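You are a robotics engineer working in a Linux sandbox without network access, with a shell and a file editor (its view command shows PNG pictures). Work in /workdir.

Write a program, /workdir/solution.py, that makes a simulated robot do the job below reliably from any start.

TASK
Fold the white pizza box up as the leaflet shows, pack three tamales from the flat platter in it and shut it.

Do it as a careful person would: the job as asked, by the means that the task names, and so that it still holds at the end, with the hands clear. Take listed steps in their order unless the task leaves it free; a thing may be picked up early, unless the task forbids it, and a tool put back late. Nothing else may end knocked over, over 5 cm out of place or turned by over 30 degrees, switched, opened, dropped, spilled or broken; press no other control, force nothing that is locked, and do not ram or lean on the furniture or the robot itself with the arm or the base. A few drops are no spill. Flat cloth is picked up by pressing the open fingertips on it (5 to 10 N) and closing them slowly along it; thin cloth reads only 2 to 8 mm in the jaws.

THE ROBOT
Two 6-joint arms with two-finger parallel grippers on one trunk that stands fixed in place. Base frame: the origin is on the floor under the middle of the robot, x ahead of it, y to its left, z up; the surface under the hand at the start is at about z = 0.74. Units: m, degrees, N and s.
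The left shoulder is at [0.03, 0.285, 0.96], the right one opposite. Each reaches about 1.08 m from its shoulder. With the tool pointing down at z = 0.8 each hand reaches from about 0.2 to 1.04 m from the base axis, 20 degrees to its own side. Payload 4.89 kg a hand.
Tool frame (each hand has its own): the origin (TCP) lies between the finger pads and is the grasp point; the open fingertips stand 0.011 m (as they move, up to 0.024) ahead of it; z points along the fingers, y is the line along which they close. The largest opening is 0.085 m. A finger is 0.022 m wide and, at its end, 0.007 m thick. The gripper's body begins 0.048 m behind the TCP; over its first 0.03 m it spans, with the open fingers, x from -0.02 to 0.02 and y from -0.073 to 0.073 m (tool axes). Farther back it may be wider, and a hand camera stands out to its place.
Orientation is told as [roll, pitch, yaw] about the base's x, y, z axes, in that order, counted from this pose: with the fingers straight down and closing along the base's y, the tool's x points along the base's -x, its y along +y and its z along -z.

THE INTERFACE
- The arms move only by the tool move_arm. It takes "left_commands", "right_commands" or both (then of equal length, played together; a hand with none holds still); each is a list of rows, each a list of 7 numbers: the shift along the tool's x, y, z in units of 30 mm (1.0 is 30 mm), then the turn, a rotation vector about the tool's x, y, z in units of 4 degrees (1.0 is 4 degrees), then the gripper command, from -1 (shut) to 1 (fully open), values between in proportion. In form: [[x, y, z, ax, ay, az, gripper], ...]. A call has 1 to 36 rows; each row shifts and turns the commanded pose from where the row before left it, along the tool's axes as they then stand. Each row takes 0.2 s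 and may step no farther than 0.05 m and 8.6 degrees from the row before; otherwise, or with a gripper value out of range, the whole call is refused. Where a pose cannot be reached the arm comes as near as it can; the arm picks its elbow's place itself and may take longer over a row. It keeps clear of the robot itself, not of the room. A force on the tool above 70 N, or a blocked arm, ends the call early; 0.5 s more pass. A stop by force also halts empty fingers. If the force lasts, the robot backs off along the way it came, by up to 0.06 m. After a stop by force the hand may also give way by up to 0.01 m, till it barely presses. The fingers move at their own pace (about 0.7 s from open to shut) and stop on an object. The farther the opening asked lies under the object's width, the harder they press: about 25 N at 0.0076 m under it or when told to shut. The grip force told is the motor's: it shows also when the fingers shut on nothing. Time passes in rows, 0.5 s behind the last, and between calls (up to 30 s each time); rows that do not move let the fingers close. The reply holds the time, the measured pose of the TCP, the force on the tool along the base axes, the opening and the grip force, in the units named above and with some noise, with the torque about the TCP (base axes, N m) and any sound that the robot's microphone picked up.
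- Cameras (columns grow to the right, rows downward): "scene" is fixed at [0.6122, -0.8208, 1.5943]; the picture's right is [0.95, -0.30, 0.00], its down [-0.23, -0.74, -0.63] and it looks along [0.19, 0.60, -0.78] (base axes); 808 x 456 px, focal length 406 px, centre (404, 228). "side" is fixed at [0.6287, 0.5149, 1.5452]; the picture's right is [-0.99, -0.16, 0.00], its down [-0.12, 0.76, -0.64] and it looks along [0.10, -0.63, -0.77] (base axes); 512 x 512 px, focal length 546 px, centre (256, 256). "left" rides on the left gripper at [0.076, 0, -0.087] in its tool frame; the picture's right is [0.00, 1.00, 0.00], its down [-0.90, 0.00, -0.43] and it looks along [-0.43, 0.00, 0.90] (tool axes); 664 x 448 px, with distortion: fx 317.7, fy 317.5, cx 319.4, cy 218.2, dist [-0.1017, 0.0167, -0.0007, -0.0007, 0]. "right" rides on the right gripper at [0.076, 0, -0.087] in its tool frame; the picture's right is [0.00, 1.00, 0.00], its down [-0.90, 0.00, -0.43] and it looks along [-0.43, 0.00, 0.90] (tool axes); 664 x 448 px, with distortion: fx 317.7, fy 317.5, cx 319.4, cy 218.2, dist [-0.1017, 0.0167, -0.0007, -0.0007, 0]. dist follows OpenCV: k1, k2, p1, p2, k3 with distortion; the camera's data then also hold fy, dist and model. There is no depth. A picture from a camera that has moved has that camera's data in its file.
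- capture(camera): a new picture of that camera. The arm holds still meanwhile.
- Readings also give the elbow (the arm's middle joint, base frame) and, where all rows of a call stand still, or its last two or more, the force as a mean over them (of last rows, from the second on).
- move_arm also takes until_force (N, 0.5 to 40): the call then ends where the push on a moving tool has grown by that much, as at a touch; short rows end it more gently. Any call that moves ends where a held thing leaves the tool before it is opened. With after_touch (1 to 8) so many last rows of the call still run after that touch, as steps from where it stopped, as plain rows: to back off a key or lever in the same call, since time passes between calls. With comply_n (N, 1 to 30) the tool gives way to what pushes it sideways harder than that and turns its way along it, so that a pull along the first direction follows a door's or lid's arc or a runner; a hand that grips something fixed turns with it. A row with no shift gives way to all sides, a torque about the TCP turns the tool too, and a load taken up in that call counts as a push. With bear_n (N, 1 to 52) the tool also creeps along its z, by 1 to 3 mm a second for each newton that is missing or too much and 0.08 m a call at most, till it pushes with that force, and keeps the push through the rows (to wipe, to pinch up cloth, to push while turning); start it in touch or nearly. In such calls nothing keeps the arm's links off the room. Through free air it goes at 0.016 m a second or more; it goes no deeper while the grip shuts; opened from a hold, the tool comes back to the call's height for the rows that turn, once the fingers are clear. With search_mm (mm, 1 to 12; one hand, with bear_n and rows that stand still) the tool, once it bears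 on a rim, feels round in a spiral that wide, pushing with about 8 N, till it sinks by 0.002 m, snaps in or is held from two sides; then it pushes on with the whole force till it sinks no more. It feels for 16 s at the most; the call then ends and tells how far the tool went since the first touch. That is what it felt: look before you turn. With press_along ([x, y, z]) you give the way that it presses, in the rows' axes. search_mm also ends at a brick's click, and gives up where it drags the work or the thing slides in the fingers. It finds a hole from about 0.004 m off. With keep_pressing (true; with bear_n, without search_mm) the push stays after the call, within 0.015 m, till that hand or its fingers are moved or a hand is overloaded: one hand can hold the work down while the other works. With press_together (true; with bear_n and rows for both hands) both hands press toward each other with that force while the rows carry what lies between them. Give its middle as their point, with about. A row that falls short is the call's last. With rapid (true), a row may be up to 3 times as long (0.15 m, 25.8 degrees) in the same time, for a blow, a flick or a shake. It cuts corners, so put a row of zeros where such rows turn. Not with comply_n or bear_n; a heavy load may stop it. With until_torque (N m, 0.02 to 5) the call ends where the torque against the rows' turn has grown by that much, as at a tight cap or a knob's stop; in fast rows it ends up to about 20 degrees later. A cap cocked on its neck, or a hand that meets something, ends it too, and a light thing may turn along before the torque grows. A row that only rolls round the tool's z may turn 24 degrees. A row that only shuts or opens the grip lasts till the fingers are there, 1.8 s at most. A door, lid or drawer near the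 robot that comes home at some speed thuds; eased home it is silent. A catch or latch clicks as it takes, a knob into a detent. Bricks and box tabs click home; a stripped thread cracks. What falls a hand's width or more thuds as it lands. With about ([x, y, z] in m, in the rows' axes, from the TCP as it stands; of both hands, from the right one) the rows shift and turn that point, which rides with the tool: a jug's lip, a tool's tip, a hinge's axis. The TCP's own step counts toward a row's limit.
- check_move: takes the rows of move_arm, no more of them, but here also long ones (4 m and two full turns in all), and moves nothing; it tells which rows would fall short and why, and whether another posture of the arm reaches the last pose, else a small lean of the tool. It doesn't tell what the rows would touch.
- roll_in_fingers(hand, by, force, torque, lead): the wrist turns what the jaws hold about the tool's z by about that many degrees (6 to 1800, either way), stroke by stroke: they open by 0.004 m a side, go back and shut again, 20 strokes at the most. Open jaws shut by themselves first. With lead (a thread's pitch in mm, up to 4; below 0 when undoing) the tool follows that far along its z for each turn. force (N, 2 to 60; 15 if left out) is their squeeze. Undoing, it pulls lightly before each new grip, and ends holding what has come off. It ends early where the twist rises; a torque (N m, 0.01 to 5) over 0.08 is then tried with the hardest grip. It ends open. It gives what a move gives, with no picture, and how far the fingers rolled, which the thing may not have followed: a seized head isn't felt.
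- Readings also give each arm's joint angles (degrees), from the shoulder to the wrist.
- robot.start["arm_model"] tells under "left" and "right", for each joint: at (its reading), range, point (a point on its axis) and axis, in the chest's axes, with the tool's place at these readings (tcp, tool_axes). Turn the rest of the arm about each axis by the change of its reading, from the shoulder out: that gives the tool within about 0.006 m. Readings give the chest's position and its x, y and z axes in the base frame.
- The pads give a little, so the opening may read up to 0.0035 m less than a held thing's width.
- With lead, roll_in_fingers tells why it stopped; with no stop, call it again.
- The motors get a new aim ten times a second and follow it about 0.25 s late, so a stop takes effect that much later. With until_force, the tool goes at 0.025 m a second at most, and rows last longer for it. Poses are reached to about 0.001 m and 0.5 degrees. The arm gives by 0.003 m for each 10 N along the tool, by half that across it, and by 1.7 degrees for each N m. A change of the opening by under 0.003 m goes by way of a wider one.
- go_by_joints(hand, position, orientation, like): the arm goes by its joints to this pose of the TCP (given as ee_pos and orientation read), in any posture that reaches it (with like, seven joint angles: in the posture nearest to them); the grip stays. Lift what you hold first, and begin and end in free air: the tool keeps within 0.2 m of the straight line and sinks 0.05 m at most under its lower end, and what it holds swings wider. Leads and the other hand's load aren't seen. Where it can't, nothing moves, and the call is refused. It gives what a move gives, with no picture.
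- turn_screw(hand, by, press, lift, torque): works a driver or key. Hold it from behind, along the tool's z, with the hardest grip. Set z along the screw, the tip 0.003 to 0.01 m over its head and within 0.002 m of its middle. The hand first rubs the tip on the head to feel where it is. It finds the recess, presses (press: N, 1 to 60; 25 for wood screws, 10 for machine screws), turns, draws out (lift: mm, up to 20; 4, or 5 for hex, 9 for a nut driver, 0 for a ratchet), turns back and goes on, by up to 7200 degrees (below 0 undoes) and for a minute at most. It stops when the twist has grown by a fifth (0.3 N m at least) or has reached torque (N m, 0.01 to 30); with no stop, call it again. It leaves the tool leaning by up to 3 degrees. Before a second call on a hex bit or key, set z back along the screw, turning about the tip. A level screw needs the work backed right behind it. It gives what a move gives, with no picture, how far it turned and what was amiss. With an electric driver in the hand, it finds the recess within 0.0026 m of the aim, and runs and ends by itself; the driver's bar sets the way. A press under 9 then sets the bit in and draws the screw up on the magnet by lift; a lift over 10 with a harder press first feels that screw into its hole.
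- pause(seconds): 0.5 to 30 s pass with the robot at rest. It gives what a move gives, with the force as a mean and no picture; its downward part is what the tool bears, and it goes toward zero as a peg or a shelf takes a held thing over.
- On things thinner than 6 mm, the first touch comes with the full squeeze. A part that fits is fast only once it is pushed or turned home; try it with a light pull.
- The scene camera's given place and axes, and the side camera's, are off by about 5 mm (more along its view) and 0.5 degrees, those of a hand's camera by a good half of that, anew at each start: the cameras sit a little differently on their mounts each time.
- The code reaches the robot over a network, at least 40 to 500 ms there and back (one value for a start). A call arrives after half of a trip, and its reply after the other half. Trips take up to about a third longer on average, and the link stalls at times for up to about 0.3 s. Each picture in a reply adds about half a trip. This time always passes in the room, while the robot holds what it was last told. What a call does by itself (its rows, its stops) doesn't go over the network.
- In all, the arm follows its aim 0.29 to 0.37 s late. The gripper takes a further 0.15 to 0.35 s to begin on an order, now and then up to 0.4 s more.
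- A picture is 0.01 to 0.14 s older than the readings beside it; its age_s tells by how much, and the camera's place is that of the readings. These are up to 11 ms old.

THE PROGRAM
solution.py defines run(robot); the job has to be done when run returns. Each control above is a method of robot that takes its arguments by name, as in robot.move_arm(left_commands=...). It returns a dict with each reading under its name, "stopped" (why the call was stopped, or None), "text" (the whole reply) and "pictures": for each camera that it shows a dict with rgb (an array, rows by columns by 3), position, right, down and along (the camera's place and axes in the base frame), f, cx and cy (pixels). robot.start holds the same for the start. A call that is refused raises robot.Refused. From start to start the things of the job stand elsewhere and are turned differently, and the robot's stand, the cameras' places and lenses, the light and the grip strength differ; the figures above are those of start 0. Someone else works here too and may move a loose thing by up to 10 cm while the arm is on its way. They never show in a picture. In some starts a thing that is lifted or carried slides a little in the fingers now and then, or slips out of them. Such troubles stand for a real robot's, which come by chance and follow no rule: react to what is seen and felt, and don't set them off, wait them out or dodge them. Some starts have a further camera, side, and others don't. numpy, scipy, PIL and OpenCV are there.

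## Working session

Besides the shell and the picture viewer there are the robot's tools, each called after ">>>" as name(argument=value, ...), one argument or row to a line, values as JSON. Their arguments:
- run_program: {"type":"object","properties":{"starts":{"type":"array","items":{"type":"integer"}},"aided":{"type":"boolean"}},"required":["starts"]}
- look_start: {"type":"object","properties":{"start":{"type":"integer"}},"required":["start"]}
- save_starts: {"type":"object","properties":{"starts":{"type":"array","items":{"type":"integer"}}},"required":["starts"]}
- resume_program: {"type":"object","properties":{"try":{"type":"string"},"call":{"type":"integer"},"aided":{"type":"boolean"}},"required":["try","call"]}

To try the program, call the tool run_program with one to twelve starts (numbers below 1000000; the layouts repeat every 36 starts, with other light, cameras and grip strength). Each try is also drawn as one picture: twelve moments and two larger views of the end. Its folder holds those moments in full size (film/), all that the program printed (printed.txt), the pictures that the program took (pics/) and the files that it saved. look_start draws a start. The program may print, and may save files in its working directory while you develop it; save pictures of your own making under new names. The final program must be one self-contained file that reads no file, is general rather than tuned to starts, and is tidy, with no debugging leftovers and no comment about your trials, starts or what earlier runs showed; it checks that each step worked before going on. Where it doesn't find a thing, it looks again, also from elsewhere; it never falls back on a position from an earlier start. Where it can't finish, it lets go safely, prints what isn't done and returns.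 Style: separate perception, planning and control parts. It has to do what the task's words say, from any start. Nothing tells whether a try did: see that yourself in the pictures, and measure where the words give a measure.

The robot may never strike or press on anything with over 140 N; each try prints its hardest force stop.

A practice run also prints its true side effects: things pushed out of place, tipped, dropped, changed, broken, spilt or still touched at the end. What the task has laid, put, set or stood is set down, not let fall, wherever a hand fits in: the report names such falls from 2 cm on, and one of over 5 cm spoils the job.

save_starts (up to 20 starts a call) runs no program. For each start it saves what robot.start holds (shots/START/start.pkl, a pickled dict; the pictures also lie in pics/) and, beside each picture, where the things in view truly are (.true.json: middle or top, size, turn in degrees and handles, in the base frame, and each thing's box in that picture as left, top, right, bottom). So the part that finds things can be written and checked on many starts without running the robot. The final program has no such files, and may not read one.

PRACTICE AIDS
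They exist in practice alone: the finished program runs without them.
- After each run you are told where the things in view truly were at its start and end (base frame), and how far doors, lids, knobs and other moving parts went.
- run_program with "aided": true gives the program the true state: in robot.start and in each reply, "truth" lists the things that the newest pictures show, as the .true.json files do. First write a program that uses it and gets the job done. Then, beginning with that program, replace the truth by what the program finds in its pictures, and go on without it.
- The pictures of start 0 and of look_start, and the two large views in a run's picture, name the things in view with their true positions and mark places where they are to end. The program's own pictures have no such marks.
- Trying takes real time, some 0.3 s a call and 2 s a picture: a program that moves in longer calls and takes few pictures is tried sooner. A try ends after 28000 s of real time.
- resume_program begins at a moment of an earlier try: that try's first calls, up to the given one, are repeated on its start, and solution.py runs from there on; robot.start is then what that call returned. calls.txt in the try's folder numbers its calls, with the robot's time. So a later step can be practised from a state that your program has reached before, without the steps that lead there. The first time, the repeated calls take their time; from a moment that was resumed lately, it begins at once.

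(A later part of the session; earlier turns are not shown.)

View /tmp/endm.png

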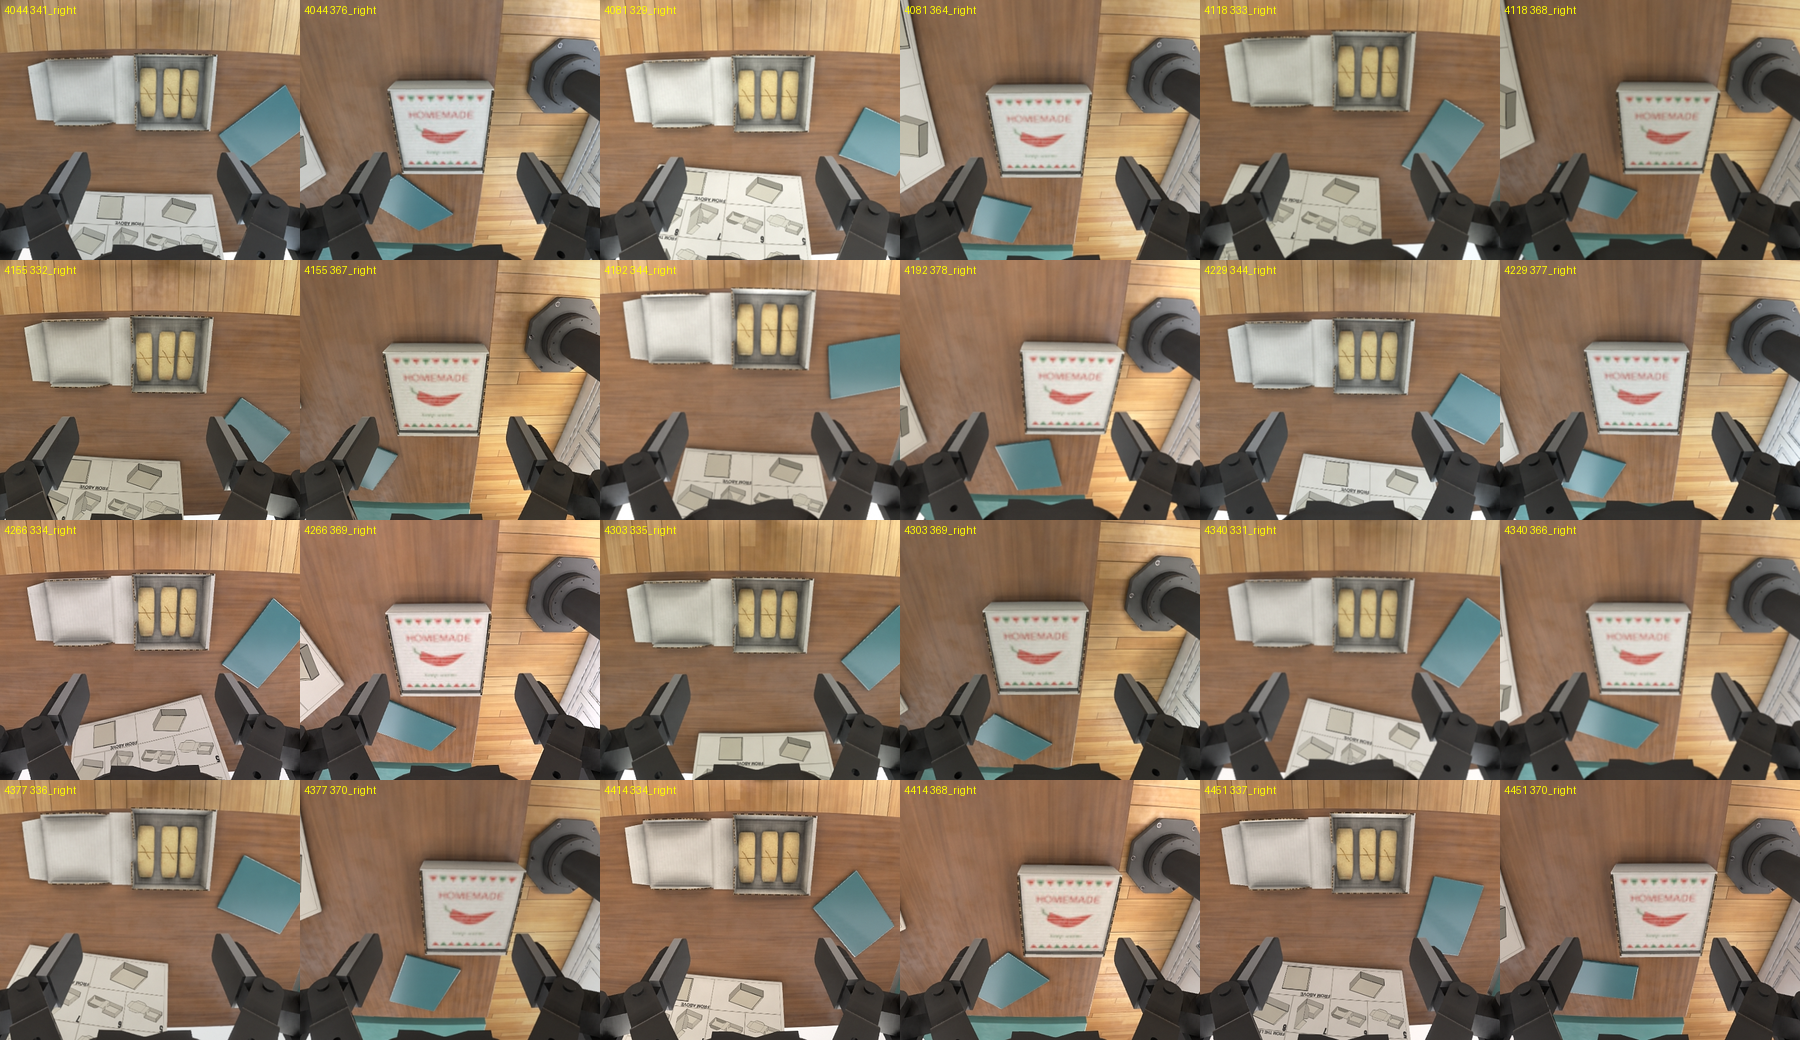

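```bash
cd /workdir && cmp solution.py old/solution_060.py && echo same && wc -l solution.py && ls src && ls runs | tail -15 && cat dev/endm.py
```

```text
same
1579 solution.py
a_geometry.py
b_box.py
c_perception.py
d_planning.py
e_control.py
f_job.py
057_start3785
058_start3748
059_start4784
060_start4044
060_start4081
060_start4118
060_start4155
060_start4192
060_start4229
060_start4266
060_start4303
060_start4340
060_start4377
060_start4414
060_start4451
import sys,glob,re
from PIL import Image,ImageDraw
runs=sorted(glob.glob(f'runs/{sys.argv[1]}_start*'),key=lambda s:int(s.split('start')[1]))
W,H=300,260
out=Image.new('RGB',(W*6,H*((len(runs)*2+5)//6)))
for i,r in enumerate(runs):
    R=sorted(glob.glob(r+'/pics/*_right.png'))
    for j,p in enumerate((R[-5],R[-1])):
        im=Image.open(p).convert('RGB')
        im=im.crop((60,0,580,448)).resize((W,H),Image.LANCZOS); ImageDraw.Draw(im).text((4,4),r.split('start')[1]+' '+p[-13:-4],fill=(255,255,0))
        k=2*i+j; out.paste(im,(k%6*W,k//6*H))
out.save('/tmp/endm.png')
```

>>> run_program(
  starts=[5064,5101,5138,5175,5212,5249,5286,5323,5360,5397,5434,5471],
)

```text
start 5064: the program ran to its end; ended at 681 s after 322 calls; force stops 0; side effects: none; picture: runs/061_start5064/film.png
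truly, at the start (base frame, m): white pizza box middle [0.724, -0.243, 0.741], turned 168.0 degrees; tamale middle [0.947, 0.201, 0.759], turned 128.0 degrees; white pizza box inside top [0.723, -0.245, 0.743], turned 168.0 degrees; tamale middle [0.824, 0.115, 0.759], turned 129.0 degrees; tamale middle [0.886, 0.158, 0.759], turned 123.0 degrees; white pizza box right side middle [0.613, -0.219, 0.741], turned to 0.0 degrees (shut 90.0, open 0.0); white pizza box right back ear middle [0.588, -0.334, 0.741], turned to 0.0 degrees (shut 90.0, open 0.0); white pizza box back wall middle [0.699, -0.359, 0.741], turned to -0.0 degrees (shut 90.0, open 0.0); white pizza box right front ear middle [0.638, -0.104, 0.741], turned to -0.0 degrees (shut 90.0, open 0.0); white pizza box front wall middle [0.749, -0.128, 0.741], turned to -0.0 degrees (shut 90.0, open 0.0); white pizza box right lid wing middle [0.573, -0.451, 0.741], turned to 0.0 degrees (shut 90.0, open 0.0); white pizza box wall top middle [0.755, -0.098, 0.741], turned to -0.0 degrees (shut 90.0, open 0.0); white pizza box lid middle [0.675, -0.469, 0.741], turned to 0.0 degrees (shut 90.0, open 0.0); white pizza box left side middle [0.834, -0.267, 0.741], turned to 0.0 degrees (shut 90.0, open 0.0); white pizza box inner wall middle [0.761, -0.07, 0.741], turned to -0.0 degrees (shut 90.0, open 0.0); white pizza box left back ear middle [0.809, -0.382, 0.741], turned to 0.0 degrees (shut 90.0, open 0.0)
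truly, at the end (base frame, m): white pizza box middle [0.666, -0.09, 0.741], turned 179.0 degrees; tamale middle [0.666, -0.044, 0.754], turned 180.0 degrees; white pizza box inside top [0.666, -0.092, 0.743], turned 179.0 degrees; tamale middle [0.663, -0.09, 0.754], turned -180.0 degrees; tamale middle [0.665, -0.149, 0.754], turned 179.0 degrees; white pizza box wall top middle [0.667, -0.002, 0.794], turned to 90.6 degrees (shut 90.0, open 0.0); white pizza box back wall middle [0.665, -0.183, 0.768], turned to 87.7 degrees (shut 90.0, open 0.0); white pizza box right back ear middle [0.608, -0.178, 0.768], turned to 89.5 degrees (shut 90.0, open 0.0); white pizza box left back ear middle [0.722, -0.179, 0.768], turned to 89.5 degrees (shut 90.0, open 0.0); white pizza box front wall middle [0.667, 0.002, 0.768], turned to 89.5 degrees (shut 90.0, open 0.0); white pizza box inner wall middle [0.667, -0.005, 0.768], turned to 88.7 degrees (shut 90.0, open 0.0); white pizza box right front ear middle [0.61, -0.001, 0.768], turned to 89.6 degrees (shut 90.0, open 0.0); white pizza box lid flap middle [0.667, -0.01, 0.766], turned to 85.5 degrees (shut 90.0, open 0.0); white pizza box left front ear middle [0.725, -0.002, 0.768], turned to 89.6 degrees (shut 90.0, open 0.0); white pizza box lid middle [0.666, -0.097, 0.791], turned to 94.3 degrees (shut 90.0, open 0.0); white pizza box right lid wing middle [0.585, -0.093, 0.771], turned to 92.5 degrees (shut 90.0, open 0.0)
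truly, parts that move: white pizza box right side turns from 90 (shut) to 0 (open) degrees: 0 at the start, 0 to 152.8 on the way, 89.6 at the end; white pizza box right back ear turns from 90 (shut) to 0 (open) degrees: 0 at the start, -51.3 to 159.4 on the way, 89.5 at the end; white pizza box back wall turns from 90 (shut) to 0 (open) degrees: -0 at the start, -0.9 to 90.5 on the way, 87.7 at the end; white pizza box right front ear turns from 90 (shut) to 0 (open) degrees: -0 at the start, -51.3 to 159.4 on the way, 89.6 at the end; white pizza box front wall turns from 90 (shut) to 0 (open) degrees: -0 at the start, -0 to 89.9 on the way, 89.5 at the end; white pizza box right lid wing turns from 90 (shut) to 0 (open) degrees: 0 at the start, 0 to 165 on the way, 92.5 at the end; white pizza box wall top turns from 90 (shut) to 0 (open) degrees: -0 at the start, -0 to 96.6 on the way, 90.6 at the end; white pizza box lid turns from 90 (shut) to 0 (open) degrees: 0 at the start, -1.5 to 94.3 on the way, 94.3 at the end
The box is folded, packed and shut.

start 5101: the program ran to its end; ended at 636 s after 308 calls; force stops 0; side effects: none; picture: runs/061_start5101/film.png
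truly, at the start (base frame, m): white pizza box middle [0.713, -0.234, 0.741], turned 147.0 degrees; tamale middle [0.76, 0.198, 0.759], turned 113.0 degrees; white pizza box inside top [0.712, -0.236, 0.743], turned 147.0 degrees; tamale middle [0.692, 0.167, 0.759], turned 119.0 degrees; tamale middle [0.828, 0.229, 0.759], turned 118.0 degrees; flat platter middle [0.76, 0.198, 0.744], turned 115.0 degrees; white pizza box right side middle [0.618, -0.173, 0.741], turned to 0.0 degrees (shut 90.0, open 0.0); white pizza box right back ear middle [0.554, -0.272, 0.741], turned to 0.0 degrees (shut 90.0, open 0.0); white pizza box back wall middle [0.649, -0.333, 0.741], turned to -0.0 degrees (shut 90.0, open 0.0); white pizza box right front ear middle [0.682, -0.074, 0.741], turned to -0.0 degrees (shut 90.0, open 0.0); white pizza box right lid wing middle [0.499, -0.376, 0.741], turned to 0.0 degrees (shut 90.0, open 0.0); white pizza box front wall middle [0.777, -0.135, 0.741], turned to -0.0 degrees (shut 90.0, open 0.0); white pizza box lid middle [0.587, -0.428, 0.741], turned to 0.0 degrees (shut 90.0, open 0.0); white pizza box wall top middle [0.793, -0.11, 0.741], turned to -0.0 degrees (shut 90.0, open 0.0); white pizza box inner wall middle [0.809, -0.085, 0.741], turned to -0.0 degrees (shut 90.0, open 0.0); white pizza box left side middle [0.808, -0.296, 0.741], turned to -0.0 degrees (shut 90.0, open 0.0)
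truly, at the end (base frame, m): white pizza box middle [0.671, -0.086, 0.741], turned 180.0 degrees; tamale middle [0.67, -0.036, 0.754], turned -179.0 degrees; white pizza box inside top [0.671, -0.088, 0.743], turned 180.0 degrees; tamale middle [0.669, -0.085, 0.754], turned -179.0 degrees; tamale middle [0.672, -0.144, 0.754], turned 180.0 degrees; white pizza box wall top middle [0.671, 0.002, 0.794], turned to 91.7 degrees (shut 90.0, open 0.0); white pizza box back wall middle [0.671, -0.179, 0.768], turned to 87.8 degrees (shut 90.0, open 0.0); white pizza box right back ear middle [0.613, -0.175, 0.768], turned to 89.5 degrees (shut 90.0, open 0.0); white pizza box left back ear middle [0.728, -0.175, 0.768], turned to 89.5 degrees (shut 90.0, open 0.0); white pizza box front wall middle [0.671, 0.005, 0.768], turned to 89.5 degrees (shut 90.0, open 0.0); white pizza box inner wall middle [0.671, -0.002, 0.768], turned to 87.5 degrees (shut 90.0, open 0.0); white pizza box right front ear middle [0.614, 0.002, 0.768], turned to 89.6 degrees (shut 90.0, open 0.0); white pizza box lid flap middle [0.671, -0.006, 0.767], turned to 85.6 degrees (shut 90.0, open 0.0); white pizza box left front ear middle [0.728, 0.002, 0.768], turned to 89.6 degrees (shut 90.0, open 0.0); flat platter middle [0.76, 0.198, 0.744], turned 115.0 degrees; white pizza box lid middle [0.671, -0.093, 0.792], turned to 94.2 degrees (shut 90.0, open 0.0)
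truly, parts that move: white pizza box right side turns from 90 (shut) to 0 (open) degrees: 0 at the start, 0 to 152.1 on the way, 89.7 at the end; white pizza box right back ear turns from 90 (shut) to 0 (open) degrees: 0 at the start, -48.7 to 160.4 on the way, 89.5 at the end; white pizza box back wall turns from 90 (shut) to 0 (open) degrees: -0 at the start, -1 to 90.5 on the way, 87.8 at the end; white pizza box right front ear turns from 90 (shut) to 0 (open) degrees: -0 at the start, -48.8 to 158.7 on the way, 89.6 at the end; white pizza box right lid wing turns from 90 (shut) to 0 (open) degrees: 0 at the start, 0 to 160.1 on the way, 91.6 at the end; white pizza box front wall turns from 90 (shut) to 0 (open) degrees: -0 at the start, -0 to 90 on the way, 89.5 at the end; white pizza box lid turns from 90 (shut) to 0 (open) degrees: 0 at the start, -1.6 to 94.2 on the way, 94.2 at the end; white pizza box wall top turns from 90 (shut) to 0 (open) degrees: -0 at the start, -0 to 94.9 on the way, 91.7 at the end
The box is folded, packed and shut.

start 5138: the program ran to its end; ended at 614 s after 317 calls; force stops 0; side effects: none; picture: runs/061_start5138/film.png
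truly, at the start (base frame, m): white pizza box middle [0.794, -0.102, 0.741], turned -174.0 degrees; tamale middle [0.952, 0.258, 0.759], turned 119.0 degrees; white pizza box inside top [0.794, -0.104, 0.743], turned -174.0 degrees; tamale middle [0.888, 0.219, 0.759], turned 125.0 degrees; tamale middle [1.016, 0.296, 0.759], turned 124.0 degrees; white pizza box right back ear middle [0.694, -0.231, 0.741], turned to 0.0 degrees (shut 90.0, open 0.0); white pizza box right side middle [0.681, -0.114, 0.741], turned to -0.0 degrees (shut 90.0, open 0.0); white pizza box right lid wing middle [0.716, -0.346, 0.741], turned to 0.0 degrees (shut 90.0, open 0.0); white pizza box back wall middle [0.806, -0.22, 0.741], turned to -0.0 degrees (shut 90.0, open 0.0); white pizza box lid middle [0.818, -0.332, 0.741], turned to 0.0 degrees (shut 90.0, open 0.0); white pizza box right front ear middle [0.67, 0.003, 0.741], turned to -0.0 degrees (shut 90.0, open 0.0); white pizza box lid flap middle [0.829, -0.44, 0.741], turned to 0.0 degrees (shut 90.0, open 0.0); white pizza box front wall middle [0.782, 0.016, 0.741], turned to -0.0 degrees (shut 90.0, open 0.0); white pizza box left back ear middle [0.918, -0.208, 0.741], turned to 0.0 degrees (shut 90.0, open 0.0); white pizza box inner wall middle [0.776, 0.075, 0.741], turned to -0.0 degrees (shut 90.0, open 0.0); white pizza box left lid wing middle [0.92, -0.325, 0.741], turned to 0.0 degrees (shut 90.0, open 0.0)
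truly, at the end (base frame, m): white pizza box middle [0.772, -0.087, 0.741], turned 179.0 degrees; tamale middle [0.778, -0.039, 0.754], turned 177.0 degrees; white pizza box inside top [0.772, -0.089, 0.743], turned 179.0 degrees; tamale middle [0.77, -0.089, 0.754], turned -180.0 degrees; tamale middle [0.769, -0.145, 0.754], turned -180.0 degrees; white pizza box right back ear middle [0.714, -0.175, 0.768], turned to 89.6 degrees (shut 90.0, open 0.0); white pizza box wall top middle [0.774, 0.001, 0.795], turned to 88.8 degrees (shut 90.0, open 0.0); white pizza box right front ear middle [0.716, 0.002, 0.768], turned to 89.6 degrees (shut 90.0, open 0.0); white pizza box back wall middle [0.771, -0.18, 0.768], turned to 87.7 degrees (shut 90.0, open 0.0); white pizza box front wall middle [0.774, 0.004, 0.768], turned to 89.5 degrees (shut 90.0, open 0.0); white pizza box inner wall middle [0.773, -0.003, 0.769], turned to 90.4 degrees (shut 90.0, open 0.0); white pizza box lid flap middle [0.773, -0.007, 0.767], turned to 85.8 degrees (shut 90.0, open 0.0); white pizza box lid middle [0.772, -0.095, 0.792], turned to 94.0 degrees (shut 90.0, open 0.0); white pizza box right lid wing middle [0.691, -0.091, 0.771], turned to 91.7 degrees (shut 90.0, open 0.0); white pizza box left back ear middle [0.829, -0.177, 0.768], turned to 89.6 degrees (shut 90.0, open 0.0); white pizza box right side middle [0.686, -0.086, 0.768], turned to 89.6 degrees (shut 90.0, open 0.0)
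truly, parts that move: white pizza box right back ear turns from 90 (shut) to 0 (open) degrees: 0 at the start, -53.7 to 158.9 on the way, 89.6 at the end; white pizza box right side turns from 90 (shut) to 0 (open) degrees: -0 at the start, -0 to 153.5 on the way, 89.6 at the end; white pizza box right lid wing turns from 90 (shut) to 0 (open) degrees: 0 at the start, 0 to 163.4 on the way, 91.7 at the end; white pizza box back wall turns from 90 (shut) to 0 (open) degrees: -0 at the start, -0.7 to 90.5 on the way, 87.7 at the end; white pizza box lid turns from 90 (shut) to 0 (open) degrees: 0 at the start, -1.4 to 94 on the way, 94 at the end; white pizza box right front ear turns from 90 (shut) to 0 (open) degrees: -0 at the start, -53.7 to 155.5 on the way, 89.6 at the end; white pizza box lid flap turns from 90 (shut) to 0 (open) degrees: 0 at the start, 0 to 103.7 on the way, 85.8 at the end; white pizza box front wall turns from 90 (shut) to 0 (open) degrees: -0 at the start, -0 to 89.9 on the way, 89.5 at the end
The box is folded, packed and shut.

start 5175: the program ran to its end; ended at 660 s after 321 calls; force stops 0; side effects: none; picture: runs/061_start5175/film.png
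truly, at the start (base frame, m): white pizza box middle [0.771, -0.14, 0.741], turned -180.0 degrees; tamale middle [0.808, 0.215, 0.759], turned 32.0 degrees; white pizza box inside top [0.771, -0.142, 0.743], turned -180.0 degrees; tamale middle [0.767, 0.277, 0.759], turned 38.0 degrees; tamale middle [0.85, 0.152, 0.759], turned 37.0 degrees; white pizza box right back ear middle [0.659, -0.258, 0.741], turned to 0.0 degrees (shut 90.0, open 0.0); white pizza box right side middle [0.658, -0.141, 0.741], turned to 0.0 degrees (shut 90.0, open 0.0); white pizza box back wall middle [0.772, -0.258, 0.741], turned to -0.0 degrees (shut 90.0, open 0.0); white pizza box right lid wing middle [0.67, -0.376, 0.741], turned to 0.0 degrees (shut 90.0, open 0.0); white pizza box lid middle [0.772, -0.371, 0.741], turned to 0.0 degrees (shut 90.0, open 0.0); white pizza box right front ear middle [0.657, -0.023, 0.741], turned to -0.0 degrees (shut 90.0, open 0.0); white pizza box front wall middle [0.77, -0.022, 0.741], turned to -0.0 degrees (shut 90.0, open 0.0); white pizza box left back ear middle [0.885, -0.257, 0.741], turned to 0.0 degrees (shut 90.0, open 0.0); white pizza box left side middle [0.884, -0.139, 0.741], turned to 0.0 degrees (shut 90.0, open 0.0); flat platter middle [0.808, 0.215, 0.744], turned 34.0 degrees; white pizza box wall top middle [0.77, 0.008, 0.741], turned to -0.0 degrees (shut 90.0, open 0.0)
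truly, at the end (base frame, m): white pizza box middle [0.726, -0.087, 0.741], turned 179.0 degrees; tamale middle [0.733, -0.036, 0.754], turned -1.0 degrees; white pizza box inside top [0.726, -0.089, 0.743], turned 179.0 degrees; tamale middle [0.731, -0.089, 0.754], turned 0.0 degrees; tamale middle [0.729, -0.145, 0.754], turned -1.0 degrees; white pizza box wall top middle [0.728, 0.001, 0.794], turned to 91.4 degrees (shut 90.0, open 0.0); white pizza box right back ear middle [0.668, -0.175, 0.768], turned to 89.5 degrees (shut 90.0, open 0.0); white pizza box back wall middle [0.725, -0.18, 0.768], turned to 87.7 degrees (shut 90.0, open 0.0); white pizza box right front ear middle [0.67, 0.002, 0.768], turned to 89.6 degrees (shut 90.0, open 0.0); white pizza box front wall middle [0.728, 0.005, 0.768], turned to 89.5 degrees (shut 90.0, open 0.0); white pizza box inner wall middle [0.728, -0.003, 0.768], turned to 87.8 degrees (shut 90.0, open 0.0); white pizza box lid flap middle [0.728, -0.007, 0.767], turned to 85.9 degrees (shut 90.0, open 0.0); white pizza box left back ear middle [0.783, -0.176, 0.768], turned to 89.5 degrees (shut 90.0, open 0.0); white pizza box lid middle [0.726, -0.094, 0.792], turned to 93.9 degrees (shut 90.0, open 0.0); white pizza box left front ear middle [0.785, 0.0, 0.768], turned to 89.6 degrees (shut 90.0, open 0.0); flat platter middle [0.808, 0.215, 0.744], turned 34.0 degrees
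truly, parts that move: white pizza box right back ear turns from 90 (shut) to 0 (open) degrees: 0 at the start, -57.3 to 161.2 on the way, 89.5 at the end; white pizza box right side turns from 90 (shut) to 0 (open) degrees: 0 at the start, 0 to 154.5 on the way, 89.7 at the end; white pizza box back wall turns from 90 (shut) to 0 (open) degrees: -0 at the start, -0.7 to 90.5 on the way, 87.7 at the end; white pizza box right lid wing turns from 90 (shut) to 0 (open) degrees: 0 at the start, 0 to 163.2 on the way, 92.3 at the end; white pizza box lid turns from 90 (shut) to 0 (open) degrees: 0 at the start, -1.4 to 93.9 on the way, 93.9 at the end; white pizza box right front ear turns from 90 (shut) to 0 (open) degrees: -0 at the start, -57.3 to 158.1 on the way, 89.6 at the end; white pizza box front wall turns from 90 (shut) to 0 (open) degrees: -0 at the start, -0 to 89.9 on the way, 89.5 at the end; white pizza box left back ear turns from 90 (shut) to 0 (open) degrees: 0 at the start, -27.4 to 158.4 on the way, 89.5 at the end
The box is folded, packed and shut.

start 5212: the program ran to its end; ended at 684 s after 318 calls; force stops 0; side effects: none; picture: runs/061_start5212/film.png
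truly, at the start (base frame, m): white pizza box middle [0.775, -0.2, 0.741], turned 172.0 degrees; tamale middle [0.703, 0.108, 0.759], turned -18.0 degrees; white pizza box inside top [0.775, -0.201, 0.743], turned 172.0 degrees; tamale middle [0.757, 0.248, 0.759], turned -17.0 degrees; tamale middle [0.73, 0.178, 0.759], turned -23.0 degrees; white pizza box right back ear middle [0.646, -0.3, 0.741], turned to 0.0 degrees (shut 90.0, open 0.0); white pizza box right side middle [0.663, -0.183, 0.741], turned to 0.0 degrees (shut 90.0, open 0.0); white pizza box back wall middle [0.758, -0.317, 0.741], turned to -0.0 degrees (shut 90.0, open 0.0); flat platter middle [0.73, 0.178, 0.744], turned -21.0 degrees; white pizza box right lid wing middle [0.639, -0.417, 0.741], turned to 0.0 degrees (shut 90.0, open 0.0); white pizza box right front ear middle [0.68, -0.067, 0.741], turned to -0.0 degrees (shut 90.0, open 0.0); white pizza box lid middle [0.742, -0.429, 0.741], turned to 0.0 degrees (shut 90.0, open 0.0); white pizza box front wall middle [0.792, -0.083, 0.741], turned to -0.0 degrees (shut 90.0, open 0.0); white pizza box wall top middle [0.797, -0.053, 0.741], turned to -0.0 degrees (shut 90.0, open 0.0); white pizza box left back ear middle [0.87, -0.332, 0.741], turned to 0.0 degrees (shut 90.0, open 0.0); white pizza box left side middle [0.887, -0.216, 0.741], turned to 0.0 degrees (shut 90.0, open 0.0)
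truly, at the end (base frame, m): white pizza box middle [0.667, -0.097, 0.741], turned 179.0 degrees; tamale middle [0.672, -0.049, 0.754], turned -1.0 degrees; white pizza box inside top [0.667, -0.099, 0.743], turned 179.0 degrees; tamale middle [0.672, -0.101, 0.754], turned -1.0 degrees; tamale middle [0.668, -0.156, 0.754], turned -2.0 degrees; white pizza box wall top middle [0.669, -0.009, 0.795], turned to 90.3 degrees (shut 90.0, open 0.0); white pizza box back wall middle [0.664, -0.19, 0.768], turned to 87.7 degrees (shut 90.0, open 0.0); white pizza box right back ear middle [0.607, -0.185, 0.768], turned to 89.5 degrees (shut 90.0, open 0.0); white pizza box left back ear middle [0.722, -0.187, 0.768], turned to 89.5 degrees (shut 90.0, open 0.0); flat platter middle [0.73, 0.178, 0.744], turned -21.0 degrees; white pizza box lid middle [0.667, -0.105, 0.793], turned to 93.6 degrees (shut 90.0, open 0.0); white pizza box front wall middle [0.669, -0.006, 0.768], turned to 89.5 degrees (shut 90.0, open 0.0); white pizza box inner wall middle [0.669, -0.013, 0.768], turned to 89.0 degrees (shut 90.0, open 0.0); white pizza box right front ear middle [0.612, -0.008, 0.768], turned to 89.6 degrees (shut 90.0, open 0.0); white pizza box lid flap middle [0.669, -0.017, 0.769], turned to 86.2 degrees (shut 90.0, open 0.0); white pizza box left front ear middle [0.726, -0.011, 0.768], turned to 89.6 degrees (shut 90.0, open 0.0)
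truly, parts that move: white pizza box right back ear turns from 90 (shut) to 0 (open) degrees: 0 at the start, -44.9 to 162 on the way, 89.5 at the end; white pizza box right side turns from 90 (shut) to 0 (open) degrees: 0 at the start, 0 to 151 on the way, 89.5 at the end; white pizza box back wall turns from 90 (shut) to 0 (open) degrees: -0 at the start, -0.8 to 90.5 on the way, 87.7 at the end; white pizza box right lid wing turns from 90 (shut) to 0 (open) degrees: 0 at the start, 0 to 163.5 on the way, 92.2 at the end; white pizza box right front ear turns from 90 (shut) to 0 (open) degrees: -0 at the start, -45 to 157.9 on the way, 89.6 at the end; white pizza box lid turns from 90 (shut) to 0 (open) degrees: 0 at the start, -1.6 to 93.6 on the way, 93.6 at the end; white pizza box front wall turns from 90 (shut) to 0 (open) degrees: -0 at the start, -0 to 89.9 on the way, 89.5 at the end; white pizza box wall top turns from 90 (shut) to 0 (open) degrees: -0 at the start, -0 to 97.3 on the way, 90.3 at the end
The box is folded, packed and shut.

start 5249: the program ran to its end; ended at 613 s after 308 calls; force stops 0; side effects: none; picture: runs/061_start5249/film.png
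truly, at the start (base frame, m): white pizza box middle [0.753, -0.199, 0.741], turned 0.0 degrees; tamale middle [0.956, 0.241, 0.759], turned 88.0 degrees; white pizza box inside top [0.753, -0.197, 0.743], turned 0.0 degrees; tamale middle [0.881, 0.248, 0.759], turned 83.0 degrees; tamale middle [0.806, 0.256, 0.759], turned 89.0 degrees; white pizza box left side middle [0.64, -0.199, 0.741], turned to -0.0 degrees (shut 90.0, open 0.0); white pizza box left front ear middle [0.64, -0.316, 0.741], turned to -0.0 degrees (shut 90.0, open 0.0); white pizza box left back ear middle [0.641, -0.081, 0.741], turned to 0.0 degrees (shut 90.0, open 0.0); white pizza box lid flap middle [0.755, 0.141, 0.741], turned to 0.0 degrees (shut 90.0, open 0.0); white pizza box front wall middle [0.753, -0.317, 0.741], turned to -0.0 degrees (shut 90.0, open 0.0); white pizza box wall top middle [0.753, -0.347, 0.741], turned to -0.0 degrees (shut 90.0, open 0.0); flat platter middle [0.881, 0.248, 0.744], turned 85.0 degrees; white pizza box back wall middle [0.754, -0.081, 0.741], turned to -0.0 degrees (shut 90.0, open 0.0); white pizza box inner wall middle [0.753, -0.377, 0.741], turned to -0.0 degrees (shut 90.0, open 0.0); white pizza box left lid wing middle [0.652, 0.036, 0.741], turned to 0.0 degrees (shut 90.0, open 0.0); white pizza box right side middle [0.867, -0.199, 0.741], turned to 0.0 degrees (shut 90.0, open 0.0)
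truly, at the end (base frame, m): white pizza box middle [0.715, -0.233, 0.741], turned 0.0 degrees; tamale middle [0.712, -0.281, 0.754], turned 179.0 degrees; white pizza box inside top [0.715, -0.231, 0.743], turned 0.0 degrees; tamale middle [0.715, -0.229, 0.754], turned 179.0 degrees; tamale middle [0.714, -0.173, 0.754], turned -180.0 degrees; white pizza box wall top middle [0.715, -0.321, 0.795], turned to 85.5 degrees (shut 90.0, open 0.0); white pizza box left front ear middle [0.658, -0.321, 0.768], turned to 89.6 degrees (shut 90.0, open 0.0); white pizza box front wall middle [0.715, -0.324, 0.768], turned to 89.5 degrees (shut 90.0, open 0.0); white pizza box inner wall middle [0.715, -0.317, 0.769], turned to 93.7 degrees (shut 90.0, open 0.0); white pizza box lid flap middle [0.715, -0.313, 0.769], turned to 86.4 degrees (shut 90.0, open 0.0); white pizza box lid middle [0.715, -0.226, 0.793], turned to 93.4 degrees (shut 90.0, open 0.0); white pizza box right front ear middle [0.773, -0.321, 0.768], turned to 89.6 degrees (shut 90.0, open 0.0); white pizza box left lid wing middle [0.634, -0.229, 0.772], turned to 91.7 degrees (shut 90.0, open 0.0); white pizza box left side middle [0.628, -0.233, 0.768], turned to 89.4 degrees (shut 90.0, open 0.0); white pizza box right lid wing middle [0.796, -0.229, 0.772], turned to 92.7 degrees (shut 90.0, open 0.0); white pizza box right side middle [0.802, -0.233, 0.768], turned to 89.4 degrees (shut 90.0, open 0.0)
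truly, parts that move: white pizza box left side turns from 90 (shut) to 0 (open) degrees: -0 at the start, -0 to 151.9 on the way, 89.4 at the end; white pizza box left front ear turns from 90 (shut) to 0 (open) degrees: -0 at the start, -48.3 to 159.4 on the way, 89.6 at the end; white pizza box left back ear turns from 90 (shut) to 0 (open) degrees: 0 at the start, -48.2 to 161 on the way, 89.6 at the end; white pizza box lid flap turns from 90 (shut) to 0 (open) degrees: 0 at the start, 0 to 104.8 on the way, 86.4 at the end; white pizza box front wall turns from 90 (shut) to 0 (open) degrees: -0 at the start, -0 to 90.1 on the way, 89.5 at the end; white pizza box wall top turns from 90 (shut) to 0 (open) degrees: -0 at the start, -0 to 96.6 on the way, 85.5 at the end; white pizza box back wall turns from 90 (shut) to 0 (open) degrees: -0 at the start, -2.2 to 90.5 on the way, 87.7 at the end; white pizza box inner wall turns from 90 (shut) to 0 (open) degrees: -0 at the start, -1.6 to 109.2 on the way, 93.7 at the end
The box is folded, packed and shut.

start 5286: the program ran to its end; ended at 648 s after 308 calls; force stops 0; side effects: none; picture: runs/061_start5286/film.png
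truly, at the start (base frame, m): white pizza box middle [0.836, -0.236, 0.741], turned 176.0 degrees; tamale middle [0.847, 0.149, 0.759], turned -42.0 degrees; white pizza box inside top [0.835, -0.238, 0.743], turned 176.0 degrees; tamale middle [0.799, 0.092, 0.759], turned -37.0 degrees; tamale middle [0.895, 0.207, 0.759], turned -36.0 degrees; white pizza box right back ear middle [0.715, -0.345, 0.741], turned to 0.0 degrees (shut 90.0, open 0.0); white pizza box right side middle [0.723, -0.228, 0.741], turned to 0.0 degrees (shut 90.0, open 0.0); white pizza box right lid wing middle [0.717, -0.463, 0.741], turned to 0.0 degrees (shut 90.0, open 0.0); white pizza box back wall middle [0.827, -0.354, 0.741], turned to -0.0 degrees (shut 90.0, open 0.0); white pizza box right front ear middle [0.731, -0.111, 0.741], turned to -0.0 degrees (shut 90.0, open 0.0); white pizza box lid middle [0.82, -0.467, 0.741], turned to 0.0 degrees (shut 90.0, open 0.0); flat platter middle [0.847, 0.149, 0.744], turned -40.0 degrees; white pizza box lid flap middle [0.812, -0.575, 0.741], turned to 0.0 degrees (shut 90.0, open 0.0); white pizza box front wall middle [0.844, -0.118, 0.741], turned to -0.0 degrees (shut 90.0, open 0.0)
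truly, at the end (base frame, m): white pizza box middle [0.673, -0.093, 0.741], turned 179.0 degrees; tamale middle [0.678, -0.048, 0.754], turned -1.0 degrees; tamale middle [0.677, -0.095, 0.754], turned 0.0 degrees; tamale middle [0.676, -0.151, 0.754], turned -1.0 degrees; white pizza box wall top middle [0.675, -0.005, 0.794], turned to 91.5 degrees (shut 90.0, open 0.0); white pizza box back wall middle [0.671, -0.186, 0.768], turned to 87.8 degrees (shut 90.0, open 0.0); white pizza box right back ear middle [0.614, -0.181, 0.768], turned to 89.5 degrees (shut 90.0, open 0.0); white pizza box left back ear middle [0.729, -0.183, 0.768], turned to 89.5 degrees (shut 90.0, open 0.0); white pizza box front wall middle [0.675, -0.001, 0.768], turned to 89.5 degrees (shut 90.0, open 0.0); white pizza box inner wall middle [0.675, -0.008, 0.768], turned to 87.8 degrees (shut 90.0, open 0.0); white pizza box lid middle [0.673, -0.1, 0.791], turned to 94.3 degrees (shut 90.0, open 0.0); white pizza box lid flap middle [0.674, -0.013, 0.766], turned to 85.4 degrees (shut 90.0, open 0.0); white pizza box left front ear middle [0.732, -0.006, 0.768], turned to 89.6 degrees (shut 90.0, open 0.0); white pizza box right lid wing middle [0.592, -0.096, 0.77], turned to 92.2 degrees (shut 90.0, open 0.0); white pizza box left lid wing middle [0.754, -0.099, 0.77], turned to 93.2 degrees (shut 90.0, open 0.0); white pizza box right side middle [0.587, -0.092, 0.768], turned to 90.0 degrees (shut 90.0, open 0.0)
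truly, parts that move: white pizza box right back ear turns from 90 (shut) to 0 (open) degrees: 0 at the start, -58 to 163.1 on the way, 89.5 at the end; white pizza box right side turns from 90 (shut) to 0 (open) degrees: 0 at the start, 0 to 154.7 on the way, 90 at the end; white pizza box right lid wing turns from 90 (shut) to 0 (open) degrees: 0 at the start, 0 to 163.2 on the way, 92.2 at the end; white pizza box back wall turns from 90 (shut) to 0 (open) degrees: -0 at the start, -0.2 to 90.5 on the way, 87.8 at the end; white pizza box right front ear turns from 90 (shut) to 0 (open) degrees: -0 at the start, -58.1 to 157.4 on the way, 89.6 at the end; white pizza box lid turns from 90 (shut) to 0 (open) degrees: 0 at the start, -1.3 to 94.3 on the way, 94.3 at the end; white pizza box lid flap turns from 90 (shut) to 0 (open) degrees: 0 at the start, 0 to 110.2 on the way, 85.4 at the end; white pizza box front wall turns from 90 (shut) to 0 (open) degrees: -0 at the start, -0 to 89.9 on the way, 89.5 at the end
The box is folded, packed and shut.

start 5323: the program ran to its end; ended at 641 s after 316 calls; force stops 0; side effects: none; picture: runs/061_start5323/film.png
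truly, at the start (base frame, m): white pizza box middle [0.736, -0.179, 0.741], turned -170.0 degrees; tamale middle [0.851, 0.2, 0.759], turned -164.0 degrees; white pizza box inside top [0.736, -0.181, 0.743], turned -170.0 degrees; tamale middle [0.828, 0.272, 0.759], turned -159.0 degrees; tamale middle [0.875, 0.129, 0.759], turned -158.0 degrees; white pizza box right side middle [0.624, -0.2, 0.741], turned to 0.0 degrees (shut 90.0, open 0.0); white pizza box right front ear middle [0.603, -0.084, 0.741], turned to -0.0 degrees (shut 90.0, open 0.0); white pizza box right back ear middle [0.646, -0.315, 0.741], turned to 0.0 degrees (shut 90.0, open 0.0); white pizza box front wall middle [0.714, -0.063, 0.741], turned to -0.0 degrees (shut 90.0, open 0.0); white pizza box inner wall middle [0.703, -0.005, 0.741], turned to -0.0 degrees (shut 90.0, open 0.0); white pizza box wall top middle [0.709, -0.034, 0.741], turned to -0.0 degrees (shut 90.0, open 0.0); flat platter middle [0.851, 0.2, 0.744], turned -162.0 degrees; white pizza box back wall middle [0.757, -0.296, 0.741], turned to -0.0 degrees (shut 90.0, open 0.0); white pizza box right lid wing middle [0.677, -0.429, 0.741], turned to 0.0 degrees (shut 90.0, open 0.0); white pizza box left side middle [0.847, -0.159, 0.741], turned to 0.0 degrees (shut 90.0, open 0.0); white pizza box left front ear middle [0.826, -0.043, 0.741], turned to -0.0 degrees (shut 90.0, open 0.0)
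truly, at the end (base frame, m): white pizza box middle [0.671, -0.088, 0.741], turned 180.0 degrees; tamale middle [0.673, -0.04, 0.754], turned 180.0 degrees; white pizza box inside top [0.671, -0.089, 0.743], turned 180.0 degrees; tamale middle [0.672, -0.091, 0.754], turned -180.0 degrees; tamale middle [0.673, -0.147, 0.754], turned -180.0 degrees; white pizza box wall top middle [0.671, 0.001, 0.794], turned to 91.6 degrees (shut 90.0, open 0.0); white pizza box back wall middle [0.671, -0.18, 0.768], turned to 87.7 degrees (shut 90.0, open 0.0); white pizza box right back ear middle [0.613, -0.176, 0.768], turned to 89.5 degrees (shut 90.0, open 0.0); white pizza box left back ear middle [0.728, -0.176, 0.768], turned to 89.5 degrees (shut 90.0, open 0.0); white pizza box front wall middle [0.671, 0.004, 0.768], turned to 89.5 degrees (shut 90.0, open 0.0); white pizza box inner wall middle [0.671, -0.003, 0.768], turned to 87.6 degrees (shut 90.0, open 0.0); white pizza box right front ear middle [0.614, 0.001, 0.768], turned to 89.6 degrees (shut 90.0, open 0.0); white pizza box lid flap middle [0.671, -0.008, 0.766], turned to 85.4 degrees (shut 90.0, open 0.0); white pizza box left front ear middle [0.728, 0.001, 0.768], turned to 89.6 degrees (shut 90.0, open 0.0); white pizza box lid middle [0.671, -0.095, 0.791], turned to 94.3 degrees (shut 90.0, open 0.0); white pizza box right lid wing middle [0.589, -0.092, 0.77], turned to 91.8 degrees (shut 90.0, open 0.0)
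truly, parts that move: white pizza box right side turns from 90 (shut) to 0 (open) degrees: 0 at the start, 0 to 153.6 on the way, 89.8 at the end; white pizza box right front ear turns from 90 (shut) to 0 (open) degrees: -0 at the start, -54.4 to 156.9 on the way, 89.6 at the end; white pizza box right back ear turns from 90 (shut) to 0 (open) degrees: 0 at the start, -54.3 to 158.6 on the way, 89.5 at the end; white pizza box front wall turns from 90 (shut) to 0 (open) degrees: -0 at the start, -0 to 89.9 on the way, 89.5 at the end; white pizza box inner wall turns from 90 (shut) to 0 (open) degrees: -0 at the start, -1.6 to 109.2 on the way, 87.6 at the end; white pizza box wall top turns from 90 (shut) to 0 (open) degrees: -0 at the start, -0 to 94.6 on the way, 91.6 at the end; white pizza box back wall turns from 90 (shut) to 0 (open) degrees: -0 at the start, -1.1 to 90.5 on the way, 87.7 at the end; white pizza box right lid wing turns from 90 (shut) to 0 (open) degrees: 0 at the start, 0 to 161.5 on the way, 91.8 at the end
The box is folded, packed and shut.

start 5360: the program ran to its end; ended at 786 s after 338 calls; force stops 0; side effects: none; picture: runs/061_start5360/film.png
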